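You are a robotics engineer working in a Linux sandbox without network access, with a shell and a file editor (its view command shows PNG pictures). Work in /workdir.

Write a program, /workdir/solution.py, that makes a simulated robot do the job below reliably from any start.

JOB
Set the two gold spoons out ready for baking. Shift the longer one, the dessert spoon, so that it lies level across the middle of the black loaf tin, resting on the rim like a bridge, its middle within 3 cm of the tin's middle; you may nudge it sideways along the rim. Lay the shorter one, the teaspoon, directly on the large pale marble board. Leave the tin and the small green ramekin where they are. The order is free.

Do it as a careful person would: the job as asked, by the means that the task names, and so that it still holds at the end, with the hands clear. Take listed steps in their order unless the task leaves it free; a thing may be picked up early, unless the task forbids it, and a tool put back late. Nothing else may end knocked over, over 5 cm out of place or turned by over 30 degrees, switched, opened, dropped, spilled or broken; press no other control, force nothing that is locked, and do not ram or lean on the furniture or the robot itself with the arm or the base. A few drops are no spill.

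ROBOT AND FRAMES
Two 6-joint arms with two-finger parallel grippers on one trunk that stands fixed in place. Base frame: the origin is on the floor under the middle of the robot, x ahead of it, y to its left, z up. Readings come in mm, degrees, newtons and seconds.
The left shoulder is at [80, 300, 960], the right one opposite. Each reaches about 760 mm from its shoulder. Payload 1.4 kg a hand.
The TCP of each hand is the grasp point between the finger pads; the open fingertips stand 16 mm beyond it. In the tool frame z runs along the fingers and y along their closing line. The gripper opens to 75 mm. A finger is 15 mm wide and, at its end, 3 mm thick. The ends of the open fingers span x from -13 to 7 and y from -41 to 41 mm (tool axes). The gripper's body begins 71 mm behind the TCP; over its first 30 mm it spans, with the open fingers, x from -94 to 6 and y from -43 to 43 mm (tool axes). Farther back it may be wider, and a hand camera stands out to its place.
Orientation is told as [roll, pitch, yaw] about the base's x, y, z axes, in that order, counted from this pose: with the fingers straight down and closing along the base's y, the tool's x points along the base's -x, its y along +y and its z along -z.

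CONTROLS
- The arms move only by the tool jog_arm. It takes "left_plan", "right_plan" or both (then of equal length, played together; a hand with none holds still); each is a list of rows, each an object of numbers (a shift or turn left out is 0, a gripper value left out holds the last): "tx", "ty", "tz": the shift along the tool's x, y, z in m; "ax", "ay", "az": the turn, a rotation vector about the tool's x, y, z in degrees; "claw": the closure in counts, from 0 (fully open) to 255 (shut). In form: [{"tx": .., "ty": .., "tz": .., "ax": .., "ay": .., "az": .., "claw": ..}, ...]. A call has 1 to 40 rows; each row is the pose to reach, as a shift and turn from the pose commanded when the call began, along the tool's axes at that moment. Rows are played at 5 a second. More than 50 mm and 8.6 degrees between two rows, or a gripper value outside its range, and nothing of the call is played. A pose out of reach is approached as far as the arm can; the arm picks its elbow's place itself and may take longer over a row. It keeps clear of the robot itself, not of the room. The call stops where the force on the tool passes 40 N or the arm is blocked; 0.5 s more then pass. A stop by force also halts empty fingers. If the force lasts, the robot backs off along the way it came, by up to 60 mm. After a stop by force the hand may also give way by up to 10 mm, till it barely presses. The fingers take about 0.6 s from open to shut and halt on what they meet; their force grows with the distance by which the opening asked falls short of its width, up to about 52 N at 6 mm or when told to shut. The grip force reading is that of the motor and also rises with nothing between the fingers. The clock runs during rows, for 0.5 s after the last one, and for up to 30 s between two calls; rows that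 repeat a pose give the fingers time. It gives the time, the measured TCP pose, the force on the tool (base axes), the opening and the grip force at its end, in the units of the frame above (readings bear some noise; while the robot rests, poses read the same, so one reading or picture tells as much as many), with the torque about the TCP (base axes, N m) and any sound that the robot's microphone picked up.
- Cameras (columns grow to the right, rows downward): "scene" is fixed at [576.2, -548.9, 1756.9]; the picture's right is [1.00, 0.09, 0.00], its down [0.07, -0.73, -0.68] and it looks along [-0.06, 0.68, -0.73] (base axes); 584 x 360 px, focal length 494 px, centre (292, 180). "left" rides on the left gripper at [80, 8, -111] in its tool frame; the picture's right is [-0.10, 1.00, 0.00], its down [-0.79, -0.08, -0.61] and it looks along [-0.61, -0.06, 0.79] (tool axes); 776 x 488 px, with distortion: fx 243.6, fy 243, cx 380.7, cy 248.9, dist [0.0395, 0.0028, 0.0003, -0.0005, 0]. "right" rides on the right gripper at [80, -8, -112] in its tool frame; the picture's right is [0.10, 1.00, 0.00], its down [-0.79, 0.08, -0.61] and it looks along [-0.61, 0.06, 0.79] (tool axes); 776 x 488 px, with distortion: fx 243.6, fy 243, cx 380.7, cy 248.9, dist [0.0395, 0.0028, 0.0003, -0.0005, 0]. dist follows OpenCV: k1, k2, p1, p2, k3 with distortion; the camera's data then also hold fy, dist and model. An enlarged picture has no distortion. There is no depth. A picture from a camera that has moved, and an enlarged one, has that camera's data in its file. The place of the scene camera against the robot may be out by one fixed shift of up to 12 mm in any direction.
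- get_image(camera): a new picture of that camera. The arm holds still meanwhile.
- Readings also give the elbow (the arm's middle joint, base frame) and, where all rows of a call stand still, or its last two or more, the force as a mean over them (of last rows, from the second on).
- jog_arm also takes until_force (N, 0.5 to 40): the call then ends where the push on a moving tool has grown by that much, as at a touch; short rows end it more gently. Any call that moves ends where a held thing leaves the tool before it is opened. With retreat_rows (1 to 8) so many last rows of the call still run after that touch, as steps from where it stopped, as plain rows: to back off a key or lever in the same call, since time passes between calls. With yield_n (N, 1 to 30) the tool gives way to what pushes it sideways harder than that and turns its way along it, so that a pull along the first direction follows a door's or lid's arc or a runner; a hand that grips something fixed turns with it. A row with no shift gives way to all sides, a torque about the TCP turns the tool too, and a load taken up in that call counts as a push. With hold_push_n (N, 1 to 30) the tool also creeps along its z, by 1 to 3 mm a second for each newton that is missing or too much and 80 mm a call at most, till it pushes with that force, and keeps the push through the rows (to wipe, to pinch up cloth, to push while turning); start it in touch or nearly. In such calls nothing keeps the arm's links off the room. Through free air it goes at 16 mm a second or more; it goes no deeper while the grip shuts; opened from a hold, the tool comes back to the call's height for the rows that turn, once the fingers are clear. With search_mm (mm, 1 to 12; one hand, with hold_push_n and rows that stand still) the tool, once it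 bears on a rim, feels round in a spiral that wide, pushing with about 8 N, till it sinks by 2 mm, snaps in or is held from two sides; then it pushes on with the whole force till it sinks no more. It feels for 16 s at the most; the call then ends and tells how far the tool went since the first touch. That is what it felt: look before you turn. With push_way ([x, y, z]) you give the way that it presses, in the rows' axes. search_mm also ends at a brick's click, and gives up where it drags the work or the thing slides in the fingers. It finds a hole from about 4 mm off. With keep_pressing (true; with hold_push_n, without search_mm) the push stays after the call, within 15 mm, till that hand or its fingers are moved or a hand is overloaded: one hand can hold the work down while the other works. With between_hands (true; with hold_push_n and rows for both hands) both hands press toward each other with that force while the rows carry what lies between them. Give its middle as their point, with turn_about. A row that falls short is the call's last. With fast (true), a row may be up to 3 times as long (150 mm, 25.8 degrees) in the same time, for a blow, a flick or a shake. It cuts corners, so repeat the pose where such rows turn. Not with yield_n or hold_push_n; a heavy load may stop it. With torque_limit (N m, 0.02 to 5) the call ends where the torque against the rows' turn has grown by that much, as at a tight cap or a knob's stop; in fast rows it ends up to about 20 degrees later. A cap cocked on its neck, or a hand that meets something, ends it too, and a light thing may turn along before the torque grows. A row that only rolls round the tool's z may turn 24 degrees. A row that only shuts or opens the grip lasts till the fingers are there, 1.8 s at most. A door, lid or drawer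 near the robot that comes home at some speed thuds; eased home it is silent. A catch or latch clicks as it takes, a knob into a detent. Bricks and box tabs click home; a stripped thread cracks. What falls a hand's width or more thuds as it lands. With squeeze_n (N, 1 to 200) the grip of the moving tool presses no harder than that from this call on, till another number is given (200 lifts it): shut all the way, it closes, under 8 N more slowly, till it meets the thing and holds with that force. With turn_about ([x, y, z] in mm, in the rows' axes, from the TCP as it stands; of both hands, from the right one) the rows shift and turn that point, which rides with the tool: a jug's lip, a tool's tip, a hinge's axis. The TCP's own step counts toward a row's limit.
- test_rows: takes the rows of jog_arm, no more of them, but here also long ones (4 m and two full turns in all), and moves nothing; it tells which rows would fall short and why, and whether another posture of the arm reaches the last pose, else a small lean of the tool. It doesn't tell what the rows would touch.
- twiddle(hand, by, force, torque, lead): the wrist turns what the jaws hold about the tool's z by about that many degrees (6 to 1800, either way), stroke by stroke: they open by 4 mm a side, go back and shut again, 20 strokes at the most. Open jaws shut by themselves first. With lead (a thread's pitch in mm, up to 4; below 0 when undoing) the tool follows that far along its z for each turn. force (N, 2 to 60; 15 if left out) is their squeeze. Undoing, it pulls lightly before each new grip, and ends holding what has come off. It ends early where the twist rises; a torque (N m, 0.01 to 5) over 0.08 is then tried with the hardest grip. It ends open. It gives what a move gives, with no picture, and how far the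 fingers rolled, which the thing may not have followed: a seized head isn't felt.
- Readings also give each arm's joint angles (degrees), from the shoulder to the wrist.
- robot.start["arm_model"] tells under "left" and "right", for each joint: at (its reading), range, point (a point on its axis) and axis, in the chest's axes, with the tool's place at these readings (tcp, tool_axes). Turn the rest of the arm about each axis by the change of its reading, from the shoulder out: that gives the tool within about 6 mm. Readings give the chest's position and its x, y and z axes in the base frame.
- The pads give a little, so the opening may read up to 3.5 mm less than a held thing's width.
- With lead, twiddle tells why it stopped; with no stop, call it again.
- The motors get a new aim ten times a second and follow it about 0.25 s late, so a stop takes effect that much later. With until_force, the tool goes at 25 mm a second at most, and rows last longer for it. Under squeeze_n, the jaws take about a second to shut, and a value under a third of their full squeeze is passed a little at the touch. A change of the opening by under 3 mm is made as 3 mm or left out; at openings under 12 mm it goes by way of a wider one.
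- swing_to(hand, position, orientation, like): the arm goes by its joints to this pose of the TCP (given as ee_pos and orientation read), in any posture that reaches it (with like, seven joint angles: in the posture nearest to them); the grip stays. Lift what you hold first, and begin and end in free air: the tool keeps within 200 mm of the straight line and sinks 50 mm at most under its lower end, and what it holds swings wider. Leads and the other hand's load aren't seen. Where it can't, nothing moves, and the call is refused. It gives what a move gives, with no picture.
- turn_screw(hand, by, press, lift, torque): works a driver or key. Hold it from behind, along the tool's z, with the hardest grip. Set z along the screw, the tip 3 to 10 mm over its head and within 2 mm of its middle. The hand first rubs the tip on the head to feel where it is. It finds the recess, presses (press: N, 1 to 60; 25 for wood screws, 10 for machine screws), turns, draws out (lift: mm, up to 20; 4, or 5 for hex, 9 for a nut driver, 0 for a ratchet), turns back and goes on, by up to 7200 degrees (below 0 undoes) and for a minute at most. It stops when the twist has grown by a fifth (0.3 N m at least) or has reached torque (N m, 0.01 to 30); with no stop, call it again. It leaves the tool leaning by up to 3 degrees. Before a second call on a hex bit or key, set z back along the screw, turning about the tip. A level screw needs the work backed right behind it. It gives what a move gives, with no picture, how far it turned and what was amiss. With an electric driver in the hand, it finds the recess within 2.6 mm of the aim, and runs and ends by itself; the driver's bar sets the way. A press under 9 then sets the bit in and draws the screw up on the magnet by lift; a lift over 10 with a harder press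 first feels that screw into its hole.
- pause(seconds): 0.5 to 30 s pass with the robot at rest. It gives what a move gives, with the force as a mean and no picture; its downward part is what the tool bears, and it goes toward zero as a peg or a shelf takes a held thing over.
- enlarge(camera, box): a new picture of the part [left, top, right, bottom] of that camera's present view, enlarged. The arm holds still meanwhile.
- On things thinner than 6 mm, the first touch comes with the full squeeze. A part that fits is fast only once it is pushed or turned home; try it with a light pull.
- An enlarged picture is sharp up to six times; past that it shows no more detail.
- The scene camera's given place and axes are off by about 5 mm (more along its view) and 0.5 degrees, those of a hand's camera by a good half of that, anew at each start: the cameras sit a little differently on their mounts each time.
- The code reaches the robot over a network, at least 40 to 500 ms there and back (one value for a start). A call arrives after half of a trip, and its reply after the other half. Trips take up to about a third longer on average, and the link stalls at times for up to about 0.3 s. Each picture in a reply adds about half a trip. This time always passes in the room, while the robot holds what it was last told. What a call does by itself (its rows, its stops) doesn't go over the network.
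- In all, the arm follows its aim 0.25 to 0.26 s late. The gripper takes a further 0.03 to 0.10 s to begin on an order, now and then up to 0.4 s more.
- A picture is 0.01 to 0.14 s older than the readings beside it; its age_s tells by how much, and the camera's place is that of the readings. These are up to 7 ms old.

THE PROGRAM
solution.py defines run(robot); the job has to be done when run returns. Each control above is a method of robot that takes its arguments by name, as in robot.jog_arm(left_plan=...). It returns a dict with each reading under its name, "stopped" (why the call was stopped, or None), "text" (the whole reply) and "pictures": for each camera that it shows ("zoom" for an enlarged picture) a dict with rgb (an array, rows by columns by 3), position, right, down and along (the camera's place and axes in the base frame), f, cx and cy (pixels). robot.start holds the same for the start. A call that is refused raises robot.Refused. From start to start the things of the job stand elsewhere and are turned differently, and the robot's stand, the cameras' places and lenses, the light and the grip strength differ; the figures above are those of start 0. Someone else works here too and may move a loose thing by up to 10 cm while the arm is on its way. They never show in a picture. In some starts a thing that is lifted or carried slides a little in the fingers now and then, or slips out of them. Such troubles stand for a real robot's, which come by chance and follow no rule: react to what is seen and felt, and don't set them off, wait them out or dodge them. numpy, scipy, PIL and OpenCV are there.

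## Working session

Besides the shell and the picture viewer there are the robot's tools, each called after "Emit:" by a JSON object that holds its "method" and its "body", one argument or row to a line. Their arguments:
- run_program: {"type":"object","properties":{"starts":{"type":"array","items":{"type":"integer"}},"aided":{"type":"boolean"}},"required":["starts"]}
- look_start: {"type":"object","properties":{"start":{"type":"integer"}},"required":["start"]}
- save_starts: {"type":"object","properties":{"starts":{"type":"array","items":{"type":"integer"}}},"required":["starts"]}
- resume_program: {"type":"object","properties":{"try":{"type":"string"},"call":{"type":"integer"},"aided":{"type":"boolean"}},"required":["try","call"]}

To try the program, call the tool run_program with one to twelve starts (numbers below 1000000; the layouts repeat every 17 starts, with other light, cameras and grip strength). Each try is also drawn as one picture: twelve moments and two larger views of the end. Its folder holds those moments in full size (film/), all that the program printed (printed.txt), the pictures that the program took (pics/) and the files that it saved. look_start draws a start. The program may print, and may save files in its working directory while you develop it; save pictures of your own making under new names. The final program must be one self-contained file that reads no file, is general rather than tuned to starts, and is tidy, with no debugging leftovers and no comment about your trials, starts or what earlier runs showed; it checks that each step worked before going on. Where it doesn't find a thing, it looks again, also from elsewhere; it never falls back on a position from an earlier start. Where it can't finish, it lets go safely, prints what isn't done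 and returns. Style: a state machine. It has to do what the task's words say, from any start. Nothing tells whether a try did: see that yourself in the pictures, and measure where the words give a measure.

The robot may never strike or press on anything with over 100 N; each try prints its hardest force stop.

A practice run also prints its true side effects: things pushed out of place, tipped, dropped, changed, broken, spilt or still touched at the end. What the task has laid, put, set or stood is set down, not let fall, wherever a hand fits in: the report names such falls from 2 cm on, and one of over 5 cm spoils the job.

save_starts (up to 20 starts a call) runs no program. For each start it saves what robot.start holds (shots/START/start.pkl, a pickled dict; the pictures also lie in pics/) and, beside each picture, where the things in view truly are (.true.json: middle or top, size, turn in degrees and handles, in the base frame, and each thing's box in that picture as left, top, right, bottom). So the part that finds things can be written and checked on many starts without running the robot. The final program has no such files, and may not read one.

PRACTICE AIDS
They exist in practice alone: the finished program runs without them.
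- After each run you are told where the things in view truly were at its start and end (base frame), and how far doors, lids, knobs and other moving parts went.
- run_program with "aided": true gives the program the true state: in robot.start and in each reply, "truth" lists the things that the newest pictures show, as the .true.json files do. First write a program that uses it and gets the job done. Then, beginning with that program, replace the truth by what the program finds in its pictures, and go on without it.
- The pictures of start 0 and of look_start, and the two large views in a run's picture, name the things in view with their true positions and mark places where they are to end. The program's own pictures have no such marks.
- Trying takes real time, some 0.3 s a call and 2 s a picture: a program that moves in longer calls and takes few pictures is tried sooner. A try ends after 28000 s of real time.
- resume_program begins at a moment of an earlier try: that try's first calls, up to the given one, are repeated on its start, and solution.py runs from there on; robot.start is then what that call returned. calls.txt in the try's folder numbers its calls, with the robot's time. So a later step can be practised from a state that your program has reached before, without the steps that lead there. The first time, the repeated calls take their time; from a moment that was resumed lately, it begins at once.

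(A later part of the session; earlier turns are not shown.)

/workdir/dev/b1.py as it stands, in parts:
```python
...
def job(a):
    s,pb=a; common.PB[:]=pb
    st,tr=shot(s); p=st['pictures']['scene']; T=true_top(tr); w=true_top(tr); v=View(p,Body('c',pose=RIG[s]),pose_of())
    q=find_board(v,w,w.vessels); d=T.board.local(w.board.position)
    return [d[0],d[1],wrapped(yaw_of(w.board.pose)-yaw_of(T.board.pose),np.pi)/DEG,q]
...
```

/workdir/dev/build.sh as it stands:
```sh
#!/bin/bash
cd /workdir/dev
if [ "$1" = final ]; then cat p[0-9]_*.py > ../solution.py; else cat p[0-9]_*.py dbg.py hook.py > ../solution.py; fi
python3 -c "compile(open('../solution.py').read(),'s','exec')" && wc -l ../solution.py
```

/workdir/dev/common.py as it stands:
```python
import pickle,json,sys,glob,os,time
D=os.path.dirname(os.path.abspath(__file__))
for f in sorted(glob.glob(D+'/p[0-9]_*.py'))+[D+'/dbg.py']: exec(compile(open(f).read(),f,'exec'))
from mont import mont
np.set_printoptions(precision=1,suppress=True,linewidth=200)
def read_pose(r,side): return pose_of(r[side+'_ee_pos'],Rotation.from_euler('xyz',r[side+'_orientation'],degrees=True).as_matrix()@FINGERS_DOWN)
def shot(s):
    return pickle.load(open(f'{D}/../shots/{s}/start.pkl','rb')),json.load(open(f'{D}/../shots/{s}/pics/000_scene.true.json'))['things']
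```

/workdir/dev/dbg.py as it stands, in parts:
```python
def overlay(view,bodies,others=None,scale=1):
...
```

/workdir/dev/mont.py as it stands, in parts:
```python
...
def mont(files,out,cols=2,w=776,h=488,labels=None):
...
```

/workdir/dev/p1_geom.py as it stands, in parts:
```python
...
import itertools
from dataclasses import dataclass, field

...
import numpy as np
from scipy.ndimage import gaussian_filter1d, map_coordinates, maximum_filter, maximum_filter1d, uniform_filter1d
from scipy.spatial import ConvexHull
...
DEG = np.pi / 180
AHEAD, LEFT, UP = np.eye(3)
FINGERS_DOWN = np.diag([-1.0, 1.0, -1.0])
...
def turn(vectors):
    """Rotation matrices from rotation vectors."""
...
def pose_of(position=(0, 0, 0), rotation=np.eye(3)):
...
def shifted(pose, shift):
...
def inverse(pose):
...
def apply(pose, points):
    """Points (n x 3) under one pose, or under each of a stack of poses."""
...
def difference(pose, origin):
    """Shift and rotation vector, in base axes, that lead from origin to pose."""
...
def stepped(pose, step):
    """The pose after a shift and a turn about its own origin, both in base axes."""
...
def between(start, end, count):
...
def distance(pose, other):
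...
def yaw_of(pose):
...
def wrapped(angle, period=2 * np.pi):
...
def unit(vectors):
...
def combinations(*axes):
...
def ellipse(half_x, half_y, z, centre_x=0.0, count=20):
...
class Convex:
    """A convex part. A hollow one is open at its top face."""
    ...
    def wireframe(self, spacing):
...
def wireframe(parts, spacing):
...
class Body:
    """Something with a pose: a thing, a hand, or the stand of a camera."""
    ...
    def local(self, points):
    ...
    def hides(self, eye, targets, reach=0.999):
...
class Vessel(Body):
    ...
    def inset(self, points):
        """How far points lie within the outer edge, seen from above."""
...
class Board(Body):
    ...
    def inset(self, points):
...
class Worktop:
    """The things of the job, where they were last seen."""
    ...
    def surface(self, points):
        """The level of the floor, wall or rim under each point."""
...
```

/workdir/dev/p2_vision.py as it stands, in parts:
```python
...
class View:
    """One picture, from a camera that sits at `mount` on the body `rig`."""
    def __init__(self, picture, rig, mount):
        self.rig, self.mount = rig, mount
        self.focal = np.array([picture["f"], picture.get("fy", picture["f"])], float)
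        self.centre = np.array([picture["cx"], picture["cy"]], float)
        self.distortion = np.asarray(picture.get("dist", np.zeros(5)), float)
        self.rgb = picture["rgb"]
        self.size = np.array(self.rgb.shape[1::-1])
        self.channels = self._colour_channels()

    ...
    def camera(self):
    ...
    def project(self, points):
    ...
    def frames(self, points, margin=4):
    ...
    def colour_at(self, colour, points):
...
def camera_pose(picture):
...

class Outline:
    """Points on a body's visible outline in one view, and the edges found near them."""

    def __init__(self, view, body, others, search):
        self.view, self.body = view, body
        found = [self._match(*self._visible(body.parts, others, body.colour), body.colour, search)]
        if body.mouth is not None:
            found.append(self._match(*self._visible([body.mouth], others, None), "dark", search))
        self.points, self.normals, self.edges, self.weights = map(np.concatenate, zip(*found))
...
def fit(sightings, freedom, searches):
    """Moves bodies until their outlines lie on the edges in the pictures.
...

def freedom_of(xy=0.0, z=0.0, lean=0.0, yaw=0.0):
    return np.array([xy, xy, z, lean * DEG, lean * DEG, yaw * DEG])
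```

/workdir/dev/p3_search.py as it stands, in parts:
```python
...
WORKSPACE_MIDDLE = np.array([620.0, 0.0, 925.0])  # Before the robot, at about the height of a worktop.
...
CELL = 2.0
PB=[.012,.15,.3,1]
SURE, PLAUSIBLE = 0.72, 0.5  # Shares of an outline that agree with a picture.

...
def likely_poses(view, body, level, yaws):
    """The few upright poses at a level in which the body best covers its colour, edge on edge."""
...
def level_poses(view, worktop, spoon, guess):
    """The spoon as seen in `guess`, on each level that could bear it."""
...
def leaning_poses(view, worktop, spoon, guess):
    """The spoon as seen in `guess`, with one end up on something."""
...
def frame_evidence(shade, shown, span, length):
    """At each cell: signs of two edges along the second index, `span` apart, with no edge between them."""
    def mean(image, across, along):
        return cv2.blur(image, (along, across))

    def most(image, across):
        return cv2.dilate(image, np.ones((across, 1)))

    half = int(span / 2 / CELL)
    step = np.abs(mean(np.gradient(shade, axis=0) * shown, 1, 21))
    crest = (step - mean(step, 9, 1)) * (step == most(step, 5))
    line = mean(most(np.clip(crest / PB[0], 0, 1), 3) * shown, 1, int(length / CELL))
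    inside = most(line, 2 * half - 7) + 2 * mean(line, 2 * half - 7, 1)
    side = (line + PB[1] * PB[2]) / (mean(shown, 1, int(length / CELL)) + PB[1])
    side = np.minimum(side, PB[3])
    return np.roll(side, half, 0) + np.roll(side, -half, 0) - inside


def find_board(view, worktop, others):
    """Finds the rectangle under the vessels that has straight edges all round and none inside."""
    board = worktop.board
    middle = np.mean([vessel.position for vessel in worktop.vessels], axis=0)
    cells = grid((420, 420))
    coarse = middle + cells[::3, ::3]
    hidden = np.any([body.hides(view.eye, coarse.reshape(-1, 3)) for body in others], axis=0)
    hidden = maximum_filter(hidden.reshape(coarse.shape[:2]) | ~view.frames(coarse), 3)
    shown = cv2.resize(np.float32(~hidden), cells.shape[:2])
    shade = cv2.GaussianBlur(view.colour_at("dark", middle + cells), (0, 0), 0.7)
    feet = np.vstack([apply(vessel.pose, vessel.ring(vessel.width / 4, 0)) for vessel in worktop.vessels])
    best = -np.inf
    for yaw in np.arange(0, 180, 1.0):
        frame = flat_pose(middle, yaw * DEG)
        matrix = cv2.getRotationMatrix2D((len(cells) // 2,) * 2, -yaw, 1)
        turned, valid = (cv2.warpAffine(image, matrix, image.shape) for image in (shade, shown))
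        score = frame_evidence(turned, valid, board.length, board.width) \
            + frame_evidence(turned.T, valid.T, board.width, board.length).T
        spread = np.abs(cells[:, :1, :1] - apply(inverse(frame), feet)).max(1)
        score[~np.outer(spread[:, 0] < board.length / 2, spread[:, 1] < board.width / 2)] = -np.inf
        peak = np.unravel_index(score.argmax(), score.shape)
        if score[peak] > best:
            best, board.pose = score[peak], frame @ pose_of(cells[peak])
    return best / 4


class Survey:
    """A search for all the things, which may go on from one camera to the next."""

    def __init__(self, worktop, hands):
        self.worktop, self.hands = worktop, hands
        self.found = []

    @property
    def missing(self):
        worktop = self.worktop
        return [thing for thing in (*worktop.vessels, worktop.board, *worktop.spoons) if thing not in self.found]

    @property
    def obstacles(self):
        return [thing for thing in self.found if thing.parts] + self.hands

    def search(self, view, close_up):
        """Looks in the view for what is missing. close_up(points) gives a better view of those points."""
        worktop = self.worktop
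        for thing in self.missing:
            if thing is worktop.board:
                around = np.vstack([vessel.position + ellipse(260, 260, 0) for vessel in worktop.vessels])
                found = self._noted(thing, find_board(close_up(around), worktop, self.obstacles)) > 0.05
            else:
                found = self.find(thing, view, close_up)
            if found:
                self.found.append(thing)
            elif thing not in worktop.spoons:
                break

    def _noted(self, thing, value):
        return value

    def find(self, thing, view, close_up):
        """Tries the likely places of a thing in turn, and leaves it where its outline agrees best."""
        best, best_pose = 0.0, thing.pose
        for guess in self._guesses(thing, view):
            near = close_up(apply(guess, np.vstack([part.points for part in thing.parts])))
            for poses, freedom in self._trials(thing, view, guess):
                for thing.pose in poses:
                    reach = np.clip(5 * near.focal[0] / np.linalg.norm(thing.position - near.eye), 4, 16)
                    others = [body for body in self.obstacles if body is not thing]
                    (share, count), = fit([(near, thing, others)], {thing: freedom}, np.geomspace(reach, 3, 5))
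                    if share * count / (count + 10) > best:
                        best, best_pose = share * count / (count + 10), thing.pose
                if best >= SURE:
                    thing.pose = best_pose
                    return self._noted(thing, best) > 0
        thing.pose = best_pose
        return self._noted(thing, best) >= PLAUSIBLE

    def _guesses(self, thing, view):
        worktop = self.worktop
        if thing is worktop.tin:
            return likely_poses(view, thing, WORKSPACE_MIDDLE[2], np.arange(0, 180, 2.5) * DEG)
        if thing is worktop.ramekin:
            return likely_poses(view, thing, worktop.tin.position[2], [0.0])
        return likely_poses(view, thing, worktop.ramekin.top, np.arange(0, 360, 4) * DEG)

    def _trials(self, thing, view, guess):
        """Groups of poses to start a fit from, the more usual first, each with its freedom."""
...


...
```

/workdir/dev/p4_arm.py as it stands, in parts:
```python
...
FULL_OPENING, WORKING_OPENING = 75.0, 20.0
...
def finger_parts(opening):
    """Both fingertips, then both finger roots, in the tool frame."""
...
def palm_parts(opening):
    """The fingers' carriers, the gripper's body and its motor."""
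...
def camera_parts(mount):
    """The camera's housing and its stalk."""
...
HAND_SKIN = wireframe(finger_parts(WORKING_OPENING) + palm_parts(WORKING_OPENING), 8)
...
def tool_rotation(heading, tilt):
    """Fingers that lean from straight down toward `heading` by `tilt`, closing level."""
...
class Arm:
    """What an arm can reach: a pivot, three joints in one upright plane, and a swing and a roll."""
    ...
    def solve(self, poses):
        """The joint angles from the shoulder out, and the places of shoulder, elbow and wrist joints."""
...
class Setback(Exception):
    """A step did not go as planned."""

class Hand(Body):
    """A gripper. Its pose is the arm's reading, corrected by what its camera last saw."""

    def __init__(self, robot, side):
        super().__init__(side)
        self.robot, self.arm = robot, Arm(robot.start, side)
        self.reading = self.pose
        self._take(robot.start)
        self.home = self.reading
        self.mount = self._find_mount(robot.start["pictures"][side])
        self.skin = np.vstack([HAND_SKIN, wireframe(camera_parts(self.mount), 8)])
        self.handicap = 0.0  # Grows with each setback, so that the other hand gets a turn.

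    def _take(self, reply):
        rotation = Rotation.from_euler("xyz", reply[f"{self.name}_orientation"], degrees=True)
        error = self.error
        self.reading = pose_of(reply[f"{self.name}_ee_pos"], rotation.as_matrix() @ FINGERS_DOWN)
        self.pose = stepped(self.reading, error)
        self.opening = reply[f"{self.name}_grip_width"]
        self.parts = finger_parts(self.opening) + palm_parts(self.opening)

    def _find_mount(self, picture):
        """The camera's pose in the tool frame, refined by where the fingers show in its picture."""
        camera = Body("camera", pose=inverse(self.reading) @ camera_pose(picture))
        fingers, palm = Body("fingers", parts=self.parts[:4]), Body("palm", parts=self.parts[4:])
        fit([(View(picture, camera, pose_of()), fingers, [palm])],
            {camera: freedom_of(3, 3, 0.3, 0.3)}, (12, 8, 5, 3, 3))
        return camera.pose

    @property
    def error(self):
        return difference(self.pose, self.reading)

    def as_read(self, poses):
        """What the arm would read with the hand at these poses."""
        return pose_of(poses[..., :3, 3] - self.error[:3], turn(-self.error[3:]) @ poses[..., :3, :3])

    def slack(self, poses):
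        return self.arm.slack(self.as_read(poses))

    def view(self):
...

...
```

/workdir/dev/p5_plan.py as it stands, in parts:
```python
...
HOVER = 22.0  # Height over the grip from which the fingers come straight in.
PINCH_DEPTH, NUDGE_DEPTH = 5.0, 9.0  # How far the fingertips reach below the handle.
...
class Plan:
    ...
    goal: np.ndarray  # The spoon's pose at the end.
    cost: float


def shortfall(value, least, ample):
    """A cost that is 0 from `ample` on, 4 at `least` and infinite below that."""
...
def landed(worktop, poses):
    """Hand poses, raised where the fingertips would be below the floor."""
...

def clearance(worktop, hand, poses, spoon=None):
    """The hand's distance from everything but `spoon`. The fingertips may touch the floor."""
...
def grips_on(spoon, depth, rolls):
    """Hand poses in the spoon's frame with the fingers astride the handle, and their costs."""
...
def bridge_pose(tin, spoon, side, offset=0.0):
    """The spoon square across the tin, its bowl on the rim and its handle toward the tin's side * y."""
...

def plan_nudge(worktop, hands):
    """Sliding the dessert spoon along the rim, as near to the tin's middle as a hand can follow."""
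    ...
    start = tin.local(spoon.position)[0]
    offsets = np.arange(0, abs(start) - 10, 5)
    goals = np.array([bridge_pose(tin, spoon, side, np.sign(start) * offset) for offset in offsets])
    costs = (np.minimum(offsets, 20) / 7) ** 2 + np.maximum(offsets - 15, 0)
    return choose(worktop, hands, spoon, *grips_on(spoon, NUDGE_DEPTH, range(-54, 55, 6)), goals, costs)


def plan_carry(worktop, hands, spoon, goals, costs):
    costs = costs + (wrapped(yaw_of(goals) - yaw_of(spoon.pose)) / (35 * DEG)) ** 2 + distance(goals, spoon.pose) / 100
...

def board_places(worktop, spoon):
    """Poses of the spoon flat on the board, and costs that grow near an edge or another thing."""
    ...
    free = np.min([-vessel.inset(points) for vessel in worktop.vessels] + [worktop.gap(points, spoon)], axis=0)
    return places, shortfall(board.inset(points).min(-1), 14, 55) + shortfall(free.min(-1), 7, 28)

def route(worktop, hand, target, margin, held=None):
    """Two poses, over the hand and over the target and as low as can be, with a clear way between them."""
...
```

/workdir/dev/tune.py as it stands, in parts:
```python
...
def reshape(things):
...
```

```bash
cd /workdir/dev && python3 - <<'E'
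s=open('p4_arm.py').read()
s=s.replace('''        self.parts = finger_parts(self.opening) + palm_parts(self.opening)

''','''        self.parts = finger_parts(self.opening) + palm_parts(self.opening)

    def shadow(self):
        """The hand and its arm, drawn generously, as what they may hide from the scene camera."""
        joints = [*self.arm.solve(self.reading)[1], apply(self.reading, np.array([[-44.0, 0, -60]]))[0]]
        ball = 58 * unit(combinations(*[(-1, 0, 1)] * 3))
        links = [Convex(self.local(a + ball), self.local(b + ball)) for a, b in itertools.pairwise(joints)]
        return Body(self.name, parts=self.parts + camera_parts(self.mount) + links, pose=self.pose)

''')
open('p4_arm.py','w').write(s)
s=open('b1.py').read()
s=s.replace("q=find_board(v,w,w.vessels)","R=type('R',(),{'start':st}); H=[Hand(R,k).shadow() for k in('left','right')]; q=find_board(v,w,w.vessels+H)")
open('b1.py','w').write(s)
E
time python3 b1.py "[[.012,.15,.3,.7],[.008,.15,.3,.7]]"
cat > t.py <<'E'
from common import *
ims=[];S=(29,46,9,13,5,16)
for s in S:
    st,tr=shot(s); p=st['pictures']['scene']; v=View(p,Body('c',pose=camera_pose(p)),pose_of()); im=v.rgb[...,::-1].copy()
    R=type('R',(),{'start':st})
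    for k in('left','right'):
        b=Hand(R,k).shadow()
        for part in b.parts: cv2.polylines(im,[cv2.convexHull(v.project(apply(b.pose,part.points)).astype(np.int32))],True,(0,255,0),1)
    ims.append(im)
mont(ims,'/tmp/all.png',3,584,360,[str(s) for s in S])
E
python3 t.py
```

```text
[0.012, 0.15, 0.3, 0.7] median [-0.8 -0.1  0. ] p90 4.6 q [24.6 32.7 42.2] {29: [9, -4, -2], 41: [8, 3, 0]}
[0.008, 0.15, 0.3, 0.7] median [-1.1 -0.1  0. ] p90 4.8 q [21.7 29.9 38.7] {40: [1, -8, 2], 41: [8, 3, 0]}
real	3m29.202s
user	6m35.551s
sys	0m7.356s
```

View /tmp/all.png

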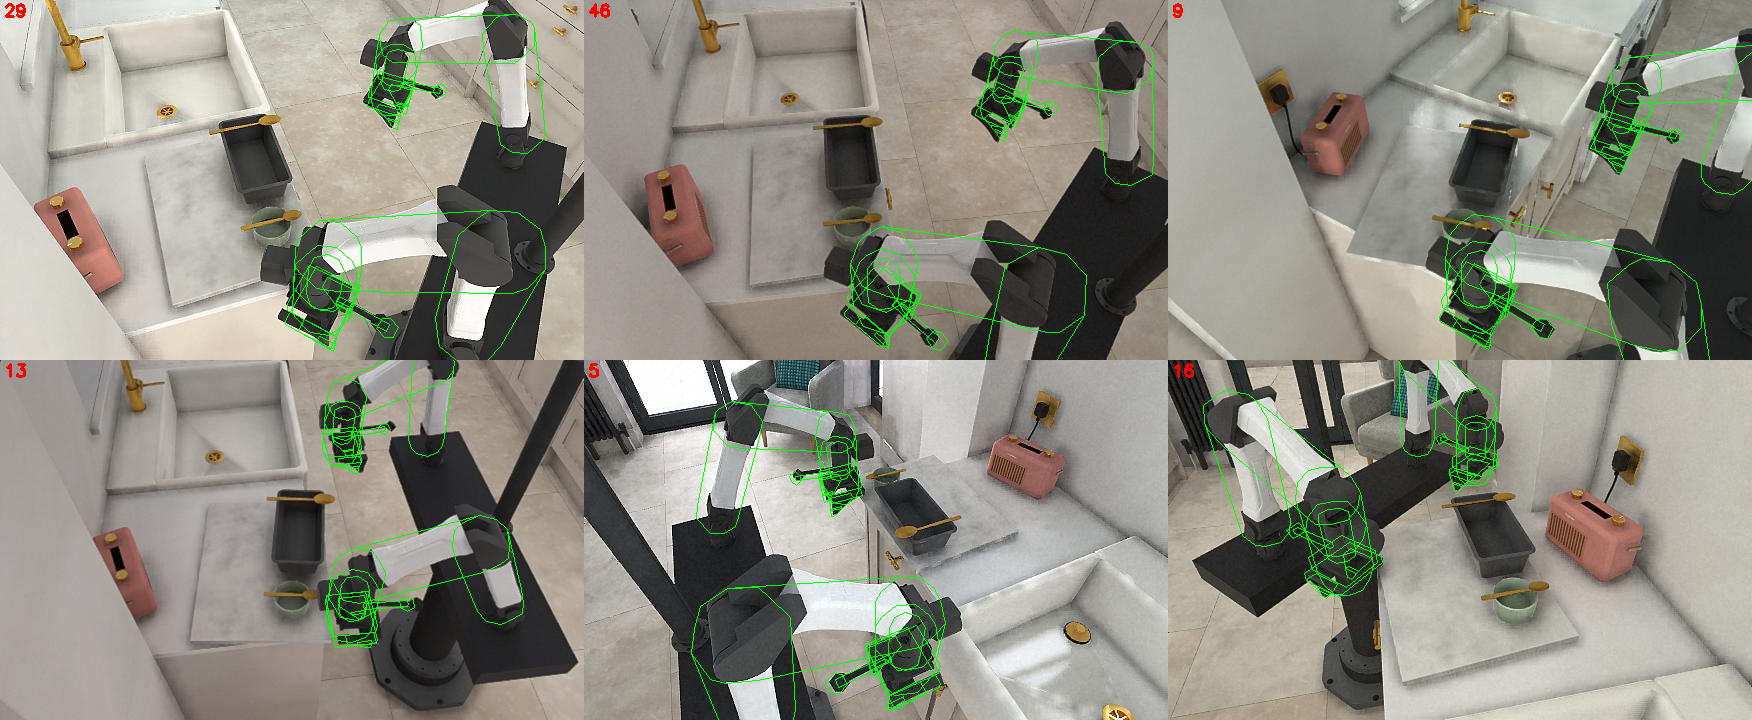

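```bash
cd /workdir/dev && python3 - <<'E'
s=open('p3_search.py').read()
s=s.replace("PB=[.012,.15,.3,.7]\n","").replace("PB=[.012,.15,.3,1]\n","")
s=s.replace("crest / PB[0]","crest / 0.011")
s=s.replace('''    side = (line + PB[1] * PB[2]) / (mean(shown, 1, int(length / CELL)) + PB[1])
    side = np.minimum(side, PB[3])
''','''    side = np.minimum((line + 0.045) / (mean(shown, 1, int(length / CELL)) + 0.15), 0.7)
''')
a=s.index('class Survey')
s=s[:a]+'''class Survey:
    """A search for all the things, which may go on from one camera to the next."""

    def __init__(self, worktop, hands):
        self.worktop, self.hands = worktop, hands
        self.found = []

    @property
    def missing(self):
        worktop = self.worktop
        return [thing for thing in (*worktop.vessels, worktop.board, *worktop.spoons) if thing not in self.found]

    @property
    def landmarks(self):
        return [thing for thing in self.worktop.things if thing in self.found]

    def search(self, camera):
        """Looks for what is missing. Each thing is needed to find the later ones, but for the spoons."""
        view = camera.view()
        for thing in self.missing:
            if self.find_board(camera) if thing is self.worktop.board else self.find(thing, view, camera):
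                self.found.append(thing)
            elif thing not in self.worktop.spoons:
                break

    def find_board(self, camera):
        worktop = self.worktop
        view = camera.close_up(np.vstack([vessel.position + ellipse(270, 270, 0) for vessel in worktop.vessels]))
        return self.noted(worktop.board, fit_board(view, worktop, self.landmarks + [hand.shadow() for hand in self.hands])) > 0.15

    def noted(self, thing, value):
        return value

    def find(self, thing, view, camera):
        """Tries the likely places of a thing in turn, and leaves it where its outline agrees best."""
        others = [body for body in self.landmarks + self.hands if body is not thing]
        best, best_pose = PLAUSIBLE, None
        known_pose = thing.pose
        for near, poses, freedom in self._trials(thing, view, camera):
            for thing.pose in poses:
                reach = np.clip(5 * near.focal[0] / np.linalg.norm(thing.position - near.eye), 4, 16)
                (share, count), = fit([(near, thing, others)], {thing: freedom}, np.geomspace(reach, 3, 5))
                share = self.noted(thing, share * count / (count + 10))
                if share > best:
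                    best, best_pose = share, thing.pose
            if best >= SURE:
                break
        thing.pose = known_pose if best_pose is None else best_pose
        return best_pose is not None

    def _trials(self, thing, view, camera):
        """Close views with poses to start a fit from and its freedom; the more likely ones first."""
        worktop = self.worktop
        if thing is worktop.tin:
            level, yaws, freedom = WORKSPACE_MIDDLE[2], np.arange(0, 180, 2.5), freedom_of(xy=20, z=20, yaw=4)
        elif thing is worktop.ramekin:
            level, yaws, freedom = worktop.tin.position[2], np.zeros(1), freedom_of(xy=10)
        else:
            level, yaws, freedom = worktop.ramekin.top, np.arange(0, 360, 4), freedom_of(xy=6, yaw=4)
        for guess in likely_poses(view, thing, level, yaws * DEG):
            near = camera.close_up(apply(guess, np.vstack([part.points for part in thing.parts])))
            if thing in worktop.vessels:
                yield near, [guess], freedom
            else:
                yield near, level_poses(view, worktop, thing, guess), freedom
                yield near, leaning_poses(view, worktop, thing, guess), freedom + freedom_of(z=2, lean=3)

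'''
s=s.replace('def find_board(view, worktop, others):','def fit_board(view, worktop, others):')
open('p3_search.py','w').write(s)

s=open('p2_vision.py').read()
s=s.replace('''class Outline:''','''class Camera:
    """The robot's camera of that name, which sits at `mount` on the body `rig`."""

    def __init__(self, robot, name, rig, mount):
        self.robot, self.name, self.rig, self.mount = robot, name, rig, mount
        self.whole = None

    def view(self):
        self.whole = View(self.robot.get_image(camera=self.name)["pictures"][self.name], self.rig, self.mount)
        return self.whole

    def close_up(self, points):
        """An enlargement of the part of the last view that holds the points."""
        size, pixels = self.whole.size, self.whole.project(points)
        half = size / 2 * np.clip(((np.ptp(pixels, axis=0) + 24) / size).max(), 1 / 5, 1)
        centre = np.clip((pixels.min(0) + pixels.max(0)) / 2, half, size - half)
        box = np.rint(np.r_[centre - half, centre + half]).astype(int).tolist()
        picture = self.robot.enlarge(camera=self.name, box=box)["pictures"]["zoom"]
        return View(picture, self.rig, self.mount @ inverse(self.whole.stated_pose) @ camera_pose(picture))


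class Outline:''')
s=s.replace('''        self.rig, self.mount = rig, mount
        self.focal''','''        self.rig, self.mount, self.stated_pose = rig, mount, camera_pose(picture)
        self.focal''')
s=s.replace('''def freedom_of(''','''def shows(view, spoon, others):
    """Whether there is gold along the spoon's handle, as far as that is in sight."""
    handle = apply(spoon.pose, np.linspace([spoon.neck, 0, 2], [spoon.length / 2 - 8, 0, 2], 30))
    seen = view.frames(handle) & ~np.any([body.hides(view.eye, handle) for body in others if body is not spoon], 0)
    return ((view.colour_at("gold", handle[seen]) > 0.2).sum() + 2) / (seen.sum() + 2)


def freedom_of(''')
open('p2_vision.py','w').write(s)

s=open('p4_arm.py').read()
a=s.index('class Hand(Body)')
s=s[:a]+'''class Hand(Body):
    """A gripper. Its pose is the arm's reading, corrected by what its camera last saw."""
    PLAY = np.array([0.65, 0.3, 0.22]) * DEG  # How far friction lets shoulder, elbow and wrist trail their command.

    def __init__(self, robot, side):
        super().__init__(side)
        self.robot, self.arm = robot, Arm(robot.start, side)
        self.reading = self.pose
        self._take(robot.start)
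        self.home = self.reading
        self.camera = Camera(robot, side, self, self._find_mount(robot.start["pictures"][side]))
        self.skin = np.vstack([HAND_SKIN, wireframe(camera_parts(self.camera.mount), 8)])
        self.trail = np.zeros(3)
        self.handicap = 0.0  # Grows with each setback, so that the other hand gets a turn.

    def _take(self, reply):
        rotation = Rotation.from_euler("xyz", reply[f"{self.name}_orientation"], degrees=True)
        error = self.error
        self.reading = pose_of(reply[f"{self.name}_ee_pos"], rotation.as_matrix() @ FINGERS_DOWN)
        self.pose = stepped(self.reading, error)
        self.opening = reply[f"{self.name}_grip_width"]
        self.parts = finger_parts(self.opening) + palm_parts(self.opening)

    def _find_mount(self, picture):
        """The camera's pose in the tool frame, refined by where the fingers show in its picture."""
        camera = Body("camera", pose=inverse(self.reading) @ camera_pose(picture))
        fingers, palm = Body("fingers", parts=self.parts[:4]), Body("palm", parts=self.parts[4:])
        fit([(View(picture, camera, pose_of()), fingers, [palm])],
            {camera: freedom_of(3, 3, 0.3, 0.3)}, (12, 8, 5, 3, 3))
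        return camera.pose

    def shadow(self):
        """The hand and its arm, drawn generously, as what they may hide from the scene camera."""
        joints = [*self.arm.solve(self.reading)[1], apply(self.reading, np.array([[-44.0, 0, -60]]))[0]]
        ball = 58 * unit(combinations(*[(-1, 0, 1)] * 3))
        links = [Convex(self.local(a + ball), self.local(b + ball)) for a, b in itertools.pairwise(joints)]
        return Body(self.name, parts=self.parts + links, pose=self.pose)

    @property
    def error(self):
        return difference(self.pose, self.reading)

    def as_read(self, poses):
        """What the arm would read with the hand at these poses."""
        return pose_of(poses[..., :3, 3] - self.error[:3], turn(-self.error[3:]) @ poses[..., :3, :3])

    def slack(self, poses):
        return self.arm.slack(self.as_read(poses))

    def _play(self, rows, **options):
        reply = self.robot.jog_arm(**{f"{self.name}_plan": rows}, **options)
        self._take(reply)
        if reply["stopped"]:
            self.trail = np.zeros(3)
            raise Setback(f"the {self.name} arm {reply['stopped']}")

    def move(self, target, pace=30.0):
        """Goes straight to the target by about `pace` mm a row, leading each joint that reverses by its play."""
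        shift, angle = np.linalg.norm(difference(target, self.pose).reshape(2, 3), axis=1)
        path = self.as_read(between(self.pose, target, min(int(max(shift, 300 * angle) / pace), 39) + 2))
        angles, joints = self.arm.solve(path)
        rows, trail = [], self.trail
        for row in range(1, len(path)):
            trail = np.clip(trail + 7 * (angles[row] - angles[row - 1])[:3], -self.PLAY, self.PLAY)
            axis = unit(np.cross(UP, joints[0][row] - self.arm.pivot))
            lead = sum(extra * np.r_[np.cross(axis, path[row, :3, 3] - joint[row]), axis]
                       for extra, joint in zip(trail - self.trail, joints))
            shift, angle = difference(stepped(path[row], lead), self.reading).reshape(2, 3) @ self.reading[:3, :3]
            rows.append(dict(zip(("tx", "ty", "tz", "ax", "ay", "az"), np.r_[shift / 1000, angle / DEG].tolist())))
        self._play(rows)
        self.trail = np.clip(trail + (angles[-1] - self.arm.solve(self.reading)[0])[:3], -self.PLAY, self.PLAY)
        if distance(self.pose, target) > 35:
            raise Setback(f"the {self.name} arm fell short")

    def settle(self, target, tolerance=1.2, tries=4):
        """Takes up what the soft joints leave of the way to the target."""
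        for _ in range(tries):
            if np.abs(difference(target, self.pose) * [1, 1, 1, 50, 50, 50]).max() < tolerance:
                break
            self.move(target, pace=8)

    def creep(self, target, stride=15.0, **settling):
        """Follows the straight line to the target closely, in short calls."""
        for pose in between(self.pose, target, int(distance(self.pose, target) / stride) + 2)[1:]:
            self.move(pose, pace=6)
        self.settle(target, **settling)

    def open_to(self, opening, **options):
        self._play([{"claw": round(255 * (1 - opening / FULL_OPENING))}] * 3, **options)

    def register(self, things):
        """Finds the hand's pose among the things from a new picture; returns the view and what agrees with it."""
        view, start = self.camera.view(), self.pose
        sightings = [(view, thing, things + [self]) for thing in things]
        best = None
        for offset in sorted(combinations(*[(-30, 0, 30)] * 2, [0]), key=np.linalg.norm):
            self.pose = shifted(start, view.camera[:3, :3] @ offset)
            fit(sightings, {self: freedom_of(15, 15, 4, 4)}, (40, 30, 22, 16, 10, 6))
            shares, counts = np.transpose(fit(sightings, {self: freedom_of(3, 3, 1, 1)}, (6, 4, 3)))
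            overall = shares @ np.sqrt(counts) / (np.sqrt(counts).sum() + 1)
            if best is None or overall > best[0]:
                best = overall, self.pose, [thing for thing, *seen in zip(things, shares, counts) if seen[0] < 0.4 and seen[1] > 40]
            if overall >= SURE:
                break
        overall, self.pose, strays = best
        self.dbg = overall, shares, counts, offset
        if overall < 0.4:
            self.pose = start
            raise Setback(f"the {self.name} camera does not show the things as expected")
        return view, strays

'''
open('p4_arm.py','w').write(s)

s=open('p5_plan.py').read()
s=s.replace('''def plan_nudge(worktop, hands):''','''def bridges(tin, spoon):
    """Whether the spoon lies level across the tin, anywhere along it."""
    placed = inverse(tin.pose) @ spoon.pose
    return (abs(placed[2, 3] - tin.height) < 4 and abs(placed[2, 0]) < 4 * DEG and abs(placed[0, 0]) < np.sin(20 * DEG)
            and abs(placed[1, 3]) < 16 and abs(placed[0, 3]) < tin.length / 2 - 15)


def in_place(worktop, spoon):
    if spoon is worktop.dessert_spoon:
        return bridges(worktop.tin, spoon) and np.hypot(*worktop.tin.local(spoon.position)[:2]) < 20
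    heights = worktop.board.local(apply(spoon.pose, spoon.underside))[:, 2]
    return np.abs(heights).max() < 5 and worktop.board.inset(apply(spoon.pose, spoon.skin)).min() > 0


def make_plan(worktop, hands, spoon):
    if spoon is worktop.dessert_spoon and bridges(worktop.tin, spoon):
        return plan_nudge(worktop, hands)
    return plan_carry(worktop, hands, spoon, *grips_on(spoon, PINCH_DEPTH, range(-28, 29, 7)))


def plan_nudge(worktop, hands):''')
s=s.replace("offsets = np.arange(0, abs(start) - 10, 5)","offsets = np.arange(0, max(abs(start) - 10, 1), 5)")
s=s.replace('''    return choose(worktop, hands, spoon, *grips_on(spoon, NUDGE_DEPTH, range(-54, 55, 6)), goals, costs)
''','''    plan = choose(worktop, hands, spoon, *grips_on(spoon, NUDGE_DEPTH, range(-54, 55, 6)), goals, costs)
    return plan and replace(plan, sliding=True)
''')
a=s.index('def plan_carry'); b=s.index('def board_places')
s=s[:a]+'''def plan_carry(worktop, hands, spoon, grips, grip_costs):
    if spoon is worktop.teaspoon:
        goals, costs = board_places(worktop, spoon)
    else:
        goals, costs = np.array([bridge_pose(worktop.tin, spoon, side) for side in (-1, 1)]), 0
    costs = costs + (wrapped(yaw_of(goals) - yaw_of(spoon.pose)) / (35 * DEG)) ** 2 + distance(goals, spoon.pose) / 100
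    usable = np.isfinite(costs)
    return choose(worktop, hands, spoon, grips, grip_costs, goals[usable], costs[usable])


'''+s[b:]
s=s.replace("    cost: float\n","    cost: float\n    sliding: bool = False\n")
s=s.replace("shortfall(board.inset(points).min(-1), 14, 55)","2 * shortfall(board.inset(points).min(-1), 14, 50)")
open('p5_plan.py','w').write(s)
s=open('p1_geom.py').read()
s=s.replace("import dataclass, field","import dataclass, field, replace").replace("gaussian_filter1d, map_coordinates, maximum_filter, maximum_filter1d, uniform_filter1d","gaussian_filter1d, map_coordinates, maximum_filter")
open('p1_geom.py','w').write(s)
E
cat > p6_job.py <<'E'

# ---------------------------------------------------------------------------- the job

class State(enum.Enum):
    SURVEY = enum.auto()
    LOOK_AGAIN = enum.auto()
    CHOOSE = enum.auto()
    APPROACH = enum.auto()
    STRADDLE = enum.auto()
    NUDGE = enum.auto()
    PICK_UP = enum.auto()
    CARRY = enum.auto()
    SET_DOWN = enum.auto()
    LET_GO = enum.auto()
    WITHDRAW = enum.auto()
    FINISHED = enum.auto()


AFTER_SETBACK = {
    State.SURVEY: State.SURVEY,
    State.LOOK_AGAIN: State.WITHDRAW,
    State.CHOOSE: State.FINISHED,
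    State.APPROACH: State.WITHDRAW,
    State.STRADDLE: State.LET_GO,
    State.NUDGE: State.LET_GO,
    State.PICK_UP: State.LET_GO,
    State.CARRY: State.SET_DOWN,
    State.SET_DOWN: State.LET_GO,
    State.LET_GO: State.WITHDRAW,
    State.WITHDRAW: State.WITHDRAW,
}
ATTEMPTS_PER_SPOON, SETBACKS_IN_ALL = 6, 20


class Job:
    """The state machine. Each state is the method of its name, which returns the next state."""

    def __init__(self, robot):
        self.robot = robot
        self.worktop = Worktop()
        self.hands = [Hand(robot, side) for side in ("left", "right")]
        self.scene = Camera(robot, "scene", Body("room"), camera_pose(robot.start["pictures"]["scene"]))
        self.seen = Survey(self.worktop, self.hands)
        self.attempts = dict.fromkeys(self.worktop.spoons, 0)
        self.vantages = []
        self.hand = self.plan = None
        self.held = None  # The spoon's pose in the tool frame, while it goes with the hand.

    def run(self):
        state, setbacks = State.SURVEY, 0
        while state is not State.FINISHED:
            try:
                state = getattr(self, state.name.lower())()
            except (Setback, self.robot.Refused) as trouble:
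                print(f"{state.name}: {trouble}")
                setbacks += 1
                state = AFTER_SETBACK[state]
                if setbacks >= SETBACKS_IN_ALL and state in (State.SURVEY, State.WITHDRAW):
                    state = State.FINISHED
        self.report()

    def report(self):
        for spoon, place in zip(self.worktop.spoons, ("across the middle of the tin", "on the board")):
            if spoon not in self.seen.found:
                print(f"Not done: the {spoon.name} was not seen {place}.")
            elif not in_place(self.worktop, spoon):
                print(f"Not done: the {spoon.name} does not lie {place}.")
            else:
                print(f"Done: the {spoon.name} lies {place}.")

    # States

    def survey(self):
        """Finds everything afresh. This is also the check of the work so far."""
        self.seen = Survey(self.worktop, self.hands)
        self.seen.search(self.scene)
        if not self.seen.missing:
            return State.CHOOSE
        places = [body.position for body in self.seen.missing + self.worktop.vessels if body.position.any()]
        places += [WORKSPACE_MIDDLE + side * 150 * LEFT for side in (-1, 1)]
        self.vantages = [place for k, place in enumerate(places)
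                         if all(np.linalg.norm(place - earlier) > 80 for earlier in places[:k])]
        return State.LOOK_AGAIN

    def look_again(self):
        """Takes a hand to where something may be: that changes what its arm hides, and brings its camera near."""
        place = self.vantages.pop(0)
        self.hand = hand = min(self.hands, key=lambda hand: np.linalg.norm(place - hand.arm.pivot))
        outward = (place - hand.arm.pivot) * (AHEAD + LEFT)
        position = hand.arm.pivot + unit(outward) * min(np.linalg.norm(outward) - 50, 430)
        self.go_to_lookout(pose_of(position, tool_rotation(np.arctan2(outward[1], outward[0]), 10 * DEG)))
        self.seen.search(self.scene)
        if self.seen.missing:
            if self.seen.landmarks:
                hand.register(self.seen.landmarks)
            self.seen.search(hand.camera)
        self.park()
        return State.LOOK_AGAIN if self.seen.missing and self.vantages else State.CHOOSE

    def choose(self):
        for spoon in self.worktop.spoons:
            if spoon in self.seen.found and not in_place(self.worktop, spoon) \
                    and self.attempts[spoon] < ATTEMPTS_PER_SPOON:
                self.plan = make_plan(self.worktop, self.hands, spoon)
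                if self.plan is not None:
                    self.attempts[spoon] += 1
                    self.hand = self.plan.hand
                    return State.APPROACH
                print(f"No hand can get at the {spoon.name}.")
        return State.FINISHED

    def approach(self):
        """Brings the hand's camera over the spoon, and plans again with what that shows."""
        hand, spoon = self.hand, self.plan.spoon
        hand.open_to(WORKING_OPENING)
        self.go_to_lookout(self.grip_pose())
        view, strays = hand.register(self.seen.landmarks)
        if strays == [spoon] and self.seen.find(spoon, view, hand.camera):
            strays = []
        if strays:
            raise Setback(f"the {strays[0].name} is not where it was")
        plan = make_plan(self.worktop, [hand], spoon)
        if plan is None:
            hand.handicap += 20
            raise Setback(f"the {hand.name} hand cannot get at the {spoon.name}")
        self.plan = plan
        return State.STRADDLE

    def straddle(self):
        """Lowers the open fingers to either side of the handle."""
        hand = self.hand
        for pose in route(self.worktop, hand, shifted(self.grip_pose(HOVER), 12 * UP), 15):
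            hand.move(pose, pace=20)
        hand.creep(self.grip_pose(HOVER), tolerance=2)
        self.locate()
        hand.settle(self.grip_pose(HOVER))
        hand.creep(self.grip_pose(), stride=12, tries=2)
        self.locate()
        hand.settle(self.grip_pose(), tries=2)
        return State.NUDGE if self.plan.sliding else State.PICK_UP

    def nudge(self):
        """Slides the spoon along the rim between loose fingers, so that nothing presses on the tin."""
        plan, hand = self.plan, self.hand
        hand.open_to(12)
        hand.creep(plan.goal @ plan.grip)
        plan.spoon.pose = plan.goal
        if abs(plan.grip[2, 1]) < np.sin(20 * DEG):
            hand.open_to(0, squeeze_n=8)  # A light pinch sets it square.
        return State.LET_GO

    def pick_up(self):
        plan, hand = self.plan, self.hand
        hand.open_to(0, squeeze_n=20)
        if not 2 < hand.opening < 14:
            raise Setback(f"the fingers missed the {plan.spoon.name}")
        self.held = inverse(hand.pose) @ plan.spoon.pose
        return State.CARRY

    def carry(self):
        """Takes the spoon over its place, as low as the things in between allow."""
        plan, hand = self.plan, self.hand
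        up, over = route(self.worktop, hand, landed(self.worktop, plan.goal @ plan.grip), 9, plan.spoon)
        hand.creep(up, tolerance=2)
        self.locate()
        hand.creep(over, stride=30, tolerance=2)
        self.locate()
        return State.SET_DOWN

    def set_down(self):
        """Lowers the spoon, if it is still held, onto what lies under it."""
        hand, spoon = self.hand, self.plan.spoon
        spoon.pose = hand.pose @ self.held
        if hand.opening > 2:
            underside = apply(spoon.pose, spoon.underside)
            height = (underside[:, 2] - self.worktop.surface(underside)).min()
            hand.creep(landed(self.worktop, shifted(hand.pose, -height * UP)), tries=2)
            spoon.pose = hand.pose @ self.held
        return State.LET_GO

    def let_go(self):
        hand, self.held = self.hand, None
        hand.open_to(WORKING_OPENING, squeeze_n=200)
        hand.creep(shifted(hand.pose, HOVER * way_out(self.plan.spoon, hand.pose)), stride=12, tolerance=4)
        return State.WITHDRAW

    def withdraw(self):
        hand = self.hand
        if distance(hand.reading, hand.home) > 60 and hand.position[2] < self.cruising_height - 25:
            lookout = self.lookout(hand.pose)
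            for pose in (*route(self.worktop, hand, lookout, 12), lookout):
                hand.move(pose, pace=20)
        self.park()
        return State.SURVEY

    # Poses and moves that the states share

    @property
    def cruising_height(self):
        tin = self.worktop.tin
        return (tin.position[2] or WORKSPACE_MIDDLE[2]) + tin.height + 85

    def ready_pose(self):
        """Over the hand's home and drawn in, clear of the worktop."""
        hand = self.hand
        outward = unit((hand.home[:3, 3] - hand.arm.pivot) * (AHEAD + LEFT))
        position = (hand.arm.pivot + 230 * outward) * (AHEAD + LEFT) + self.cruising_height * UP
        return pose_of(position, tool_rotation(np.arctan2(outward[1], outward[0]), 25 * DEG))

    def lookout(self, pose):
        """A pose over and before the given one, leaning as far as the wrist needs it to."""
        outward = unit((pose[:3, 3] - self.hand.arm.pivot) * (AHEAD + LEFT))
        shift = (self.cruising_height - pose[2, 3]) * (UP - 0.6 * outward)
        poses = stepped(pose, np.array([np.r_[shift, lean * DEG * np.cross(outward, UP)] for lean in range(0, 40, 3)]))
        return poses[np.minimum(self.hand.slack(poses), 8 * DEG).argmax()]

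    def grip_pose(self, height=0.0):
        pose = landed(self.worktop, self.plan.spoon.pose @ self.plan.grip)
        return shifted(pose, height * way_out(self.plan.spoon, pose))

    def go_to_lookout(self, pose):
        self.hand.move(self.ready_pose())
        self.hand.move(self.lookout(pose))

    def park(self):
        hand = self.hand
        hand.pose = hand.reading
        if distance(hand.pose, hand.home) > 60:
            hand.move(self.ready_pose())
            hand.move(hand.home)

    def locate(self):
        """Refines the poses of hand and spoon from a new picture, and checks that the spoon is there."""
        hand, spoon, things = self.hand, self.plan.spoon, self.seen.landmarks
        view = hand.camera.view()
        sightings = [(view, thing, things + [hand]) for thing in things]
        if self.held is None:
            fit(sightings, {hand: freedom_of(3, 3, 1, 1)}, (16, 10, 6))
            r = fit(sightings, {hand: freedom_of(3, 3, 1, 1), spoon: freedom_of(1.5, 0.5, 0.5, 1)}, (6, 4, 3))
        else:
            spoon.pose = hand.pose @ self.held
            r = fit([s for s in sightings if s[1] is not spoon], {hand: freedom_of(1, 1, 0.5, 0.5)}, (12, 8, 5, 3))
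            spoon.pose = hand.pose @ self.held
            r += fit([(view, spoon, things + [hand])], {spoon: freedom_of(4, 1, 2, 2)}, (16, 10, 6, 4))
            self.held = inverse(hand.pose) @ spoon.pose
        self.dbg = r, shows(view, spoon, things + [hand])
        if shows(view, spoon, things + [hand]) < 0.3:
            raise Setback(f"the {spoon.name} is not where it should be")


def run(robot):
    Job(robot).run()
E
python3 - <<'E'
s=open('p5_plan.py').read()
s=s.replace('''def clearance(''','''def way_out(spoon, pose):
    """The upward direction in which fingers at this pose come off the handle without touching it."""
    direction = unit(np.cross(spoon.pose[:3, 0], pose[:3, 1]))
    return direction * np.sign(direction[2])


def clearance(''')
open('p5_plan.py','w').write(s)
E
cat > hook.py <<'E'

# DEV HOOKS
import pickle,time
np.set_printoptions(precision=1,suppress=True,linewidth=200)
LOG=[]; TR=open('trace.txt','w')
def tr(*a): print(*a,file=TR,flush=True)
def _wrap():
    play=Hand._play
    def _play(self,rows,**o):
        try: return play(self,rows,**o)
        finally:
            r=self.last
            tr('   jog',r['t'],self.name[0],len(rows),'pos',self.position,'w',self.opening,'F',np.array(r[self.name+'_force']),r['stopped'] or '', 'SHORT' if 'out of reach' in r['text'] else '', [l for l in r['text'].splitlines() if 'sound' in l.lower() or 'hear' in l.lower()] or '')
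    Hand._play=_play
    take=Hand._take
    def _take(self,r): self.last=r; take(self,r)
    Hand._take=_take
    mv=Hand.move
    def move(self,t,**k):
        d=distance(t,self.pose); mv(self,t,**k); e=difference(self.pose,t); tr('        miss',e[:3],e[3:]/DEG,'of',round(d))
    Hand.move=move
    def snap(tag,view,T,h,scale=1.5):
        cv2.imwrite(f'look{len(LOG):02}_{tag}.jpg',overlay(view,T,T+h,scale)); LOG.append(0)
    loc=Job.locate
    def locate(self,*a,**k):
        try: return loc(self,*a,**k)
        finally:
            h=self.hand; e=h.error; sp=self.plan.spoon; g=inverse(sp.pose)@h.pose; d=difference(g,self.plan.grip); r,sh=self.dbg
            tr(' LOOK',len(LOG),'err',e[:3],e[3:]/DEG,'grip off',d[:3],d[3:]/DEG,*[f'{x:.2f}/{n}' for x,n in r],f'shows {sh:.2f}','spoon',sp.position,round(yaw_of(sp.pose)/DEG,1))
            snap('loc',h.camera.whole,self.seen.landmarks,[h])
    Job.locate=locate
    reg=Hand.register
    def register(self,things):
        try: return reg(self,things)
        finally:
            e=self.error; o,s,c,off=self.dbg
            tr(' REG',len(LOG),'err',e[:3],e[3:]/DEG,f'{o:.2f}',*[f'{x:.2f}/{n:.0f}' for x,n in zip(s,c)],off[:2]); snap('reg',self.camera.whole,things,[self])
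    Hand.register=register
    def noted(self,th,v): self.notes=getattr(self,'notes',{}); self.notes.setdefault(th.name[:3],[]).append(round(float(v),2)); return v
    Survey.noted=noted
    se=Survey.search
    def search(self,cam):
        se(self,cam); w=self.worktop
        tr(' SEARCH',len(LOG),cam.name,self.notes); self.notes={}
        for b in self.found: tr('  FOUND',b.name,*b.position.round(1),round(yaw_of(b.pose)/DEG,1),round(np.arcsin(b.pose[2,0])/DEG,1))
        v=cam.whole; im=overlay(v,self.landmarks,self.landmarks+self.hands,2)
        if w.board in self.found: cv2.polylines(im,[(v.project(apply(w.board.pose,np.array([[220,165,0],[220,-165,0],[-220,-165,0],[-220,165,0.]])))*2).astype(np.int32)],True,(0,255,0),1)
        cv2.imwrite(f'look{len(LOG):02}_search.jpg',im); LOG.append(0)
    Survey.search=search
    for st in State:
        n=st.name.lower()
        if hasattr(Job,n):
            def mk(f,n):
                def g(self):
                    tr('STATE',n,'call',len(self.robot.calls)-1); t=time.process_time(); r=f(self); p=self.plan
                    if n in('choose','approach') and p and r is not State.FINISHED:
                        z=p.grip[:3,2]; tr(f"  plan {p.spoon.name} {p.hand.name} cost {p.cost:.1f} tilt {np.degrees(np.arcsin(z[0])):.0f} roll {np.degrees(np.arctan2(z[1],-z[2])):.0f} along {(p.grip@[.5,0,12,1])[0]:.0f} goal",p.goal[:3,3],round(yaw_of(p.goal)/DEG),'margin',round(self.worktop.board.inset(apply(p.goal,p.spoon.skin)).min()))
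                    if time.process_time()-t>2: tr(f'  cpu {time.process_time()-t:.1f}')
                    return r
                return g
            setattr(Job,n,mk(getattr(Job,n),n))
_wrap()
_run=run
class Spy:
    def __init__(s,r): s.r=r; s.start=r.start; s.Refused=r.Refused; s.calls=[('start',{},r.start)]
    def __getattr__(s,n):
        def f(**k):
            r=getattr(s.r,n)(**k); s.calls.append((n,k,r)); return r
        return f
def run(robot):
    s=Spy(robot)
    try: _run(s)
    finally: pickle.dump(s.calls,open('log.pkl','wb'))
E
./build.sh; df -h /workdir | tail -1; du -sh ../runs
```

```text
1385 ../solution.py
/dev/vda        252G  2.4G   79G   3% /
586M	../runs
```

Emit:
{"method": "run_program", "body": {
  "starts": [33,28]
}}

```text
start 33: the program ran to its end; ended at 191 s after 167 calls; force stops 0; side effects: none; picture: runs/011_start33/film.png
truly, at the start (base frame, mm): dessert spoon middle [495.0, 12.0, 999.0], turned -43.0 degrees; loaf tin middle [558.0, -45.0, 961.0], turned -43.0 degrees; teaspoon middle [698.0, -188.0, 972.0], turned -43.0 degrees; marble pastry board middle [556.0, -165.0, 918.0], turned -130.0 degrees; ramekin middle [698.0, -188.0, 947.0], turned -132.0 degrees; dishwasher door middle [505.0, -294.0, 524.0], turned to 0.0 degrees (shut 0.0, open 88.0)
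truly, at the end (base frame, mm): dessert spoon middle [556.0, -43.0, 999.0], turned -43.0 degrees; loaf tin middle [558.0, -45.0, 961.0], turned -43.0 degrees; teaspoon middle [592.0, -251.0, 929.0], turned -31.0 degrees; marble pastry board middle [556.0, -165.0, 918.0], turned -130.0 degrees; ramekin middle [698.0, -188.0, 947.0], turned -133.0 degrees; dishwasher door middle [505.0, -294.0, 524.0], turned to 0.0 degrees (shut 0.0, open 88.0)
truly, parts that move: dishwasher door turns from 0 (shut) to 88 (open) degrees: 0 at the start, 0 to 0 on the way, 0 at the end; radio volume knob turns from 0 (shut) to 210 (open) degrees: 0 at the start, 0 to 0 on the way, 0 at the end; radio tuning knob turns from 0 (shut) to 240 (open) degrees: 0 at the start, 0 to 0 on the way, 0 at the end
STRADDLE: the teaspoon is not where it should be
STRADDLE: the teaspoon is not where it should be
Done: the dessert spoon lies across the middle of the tin.
Done: the teaspoon lies on the board.

start 28: the program ran to its end; ended at 167 s after 132 calls; force stops 0; side effects: none; picture: runs/011_start28/film.png
truly, at the start (base frame, mm): dessert spoon middle [607.0, -39.0, 999.0], turned 94.0 degrees; loaf tin middle [600.0, 45.0, 961.0], turned 94.0 degrees; teaspoon middle [595.0, 246.0, 972.0], turned 94.0 degrees; marble pastry board middle [684.0, 132.0, 918.0], turned 7.0 degrees; ramekin middle [595.0, 246.0, 947.0], turned 4.0 degrees
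truly, at the end (base frame, mm): dessert spoon middle [600.0, 43.0, 999.0], turned 93.0 degrees; loaf tin middle [600.0, 45.0, 961.0], turned 94.0 degrees; teaspoon middle [619.0, 251.0, 964.0], turned 99.0 degrees; marble pastry board middle [684.0, 132.0, 918.0], turned 7.0 degrees; ramekin middle [595.0, 246.0, 947.0], turned 4.0 degrees
truly, parts that move: radio volume knob turns from 0 (shut) to 210 (open) degrees: 0 at the start, 0 to 0 on the way, 0 at the end; radio tuning knob turns from 0 (shut) to 240 (open) degrees: 0 at the start, 0 to 0 on the way, 0 at the end
CARRY: the left arm stopped in row 1 (left hand): the held thing left the tool; the commanded pose is now the measured one
No hand can get at the teaspoon.
Done: the dessert spoon lies across the middle of the tin.
Not done: the teaspoon does not lie on the board.
```

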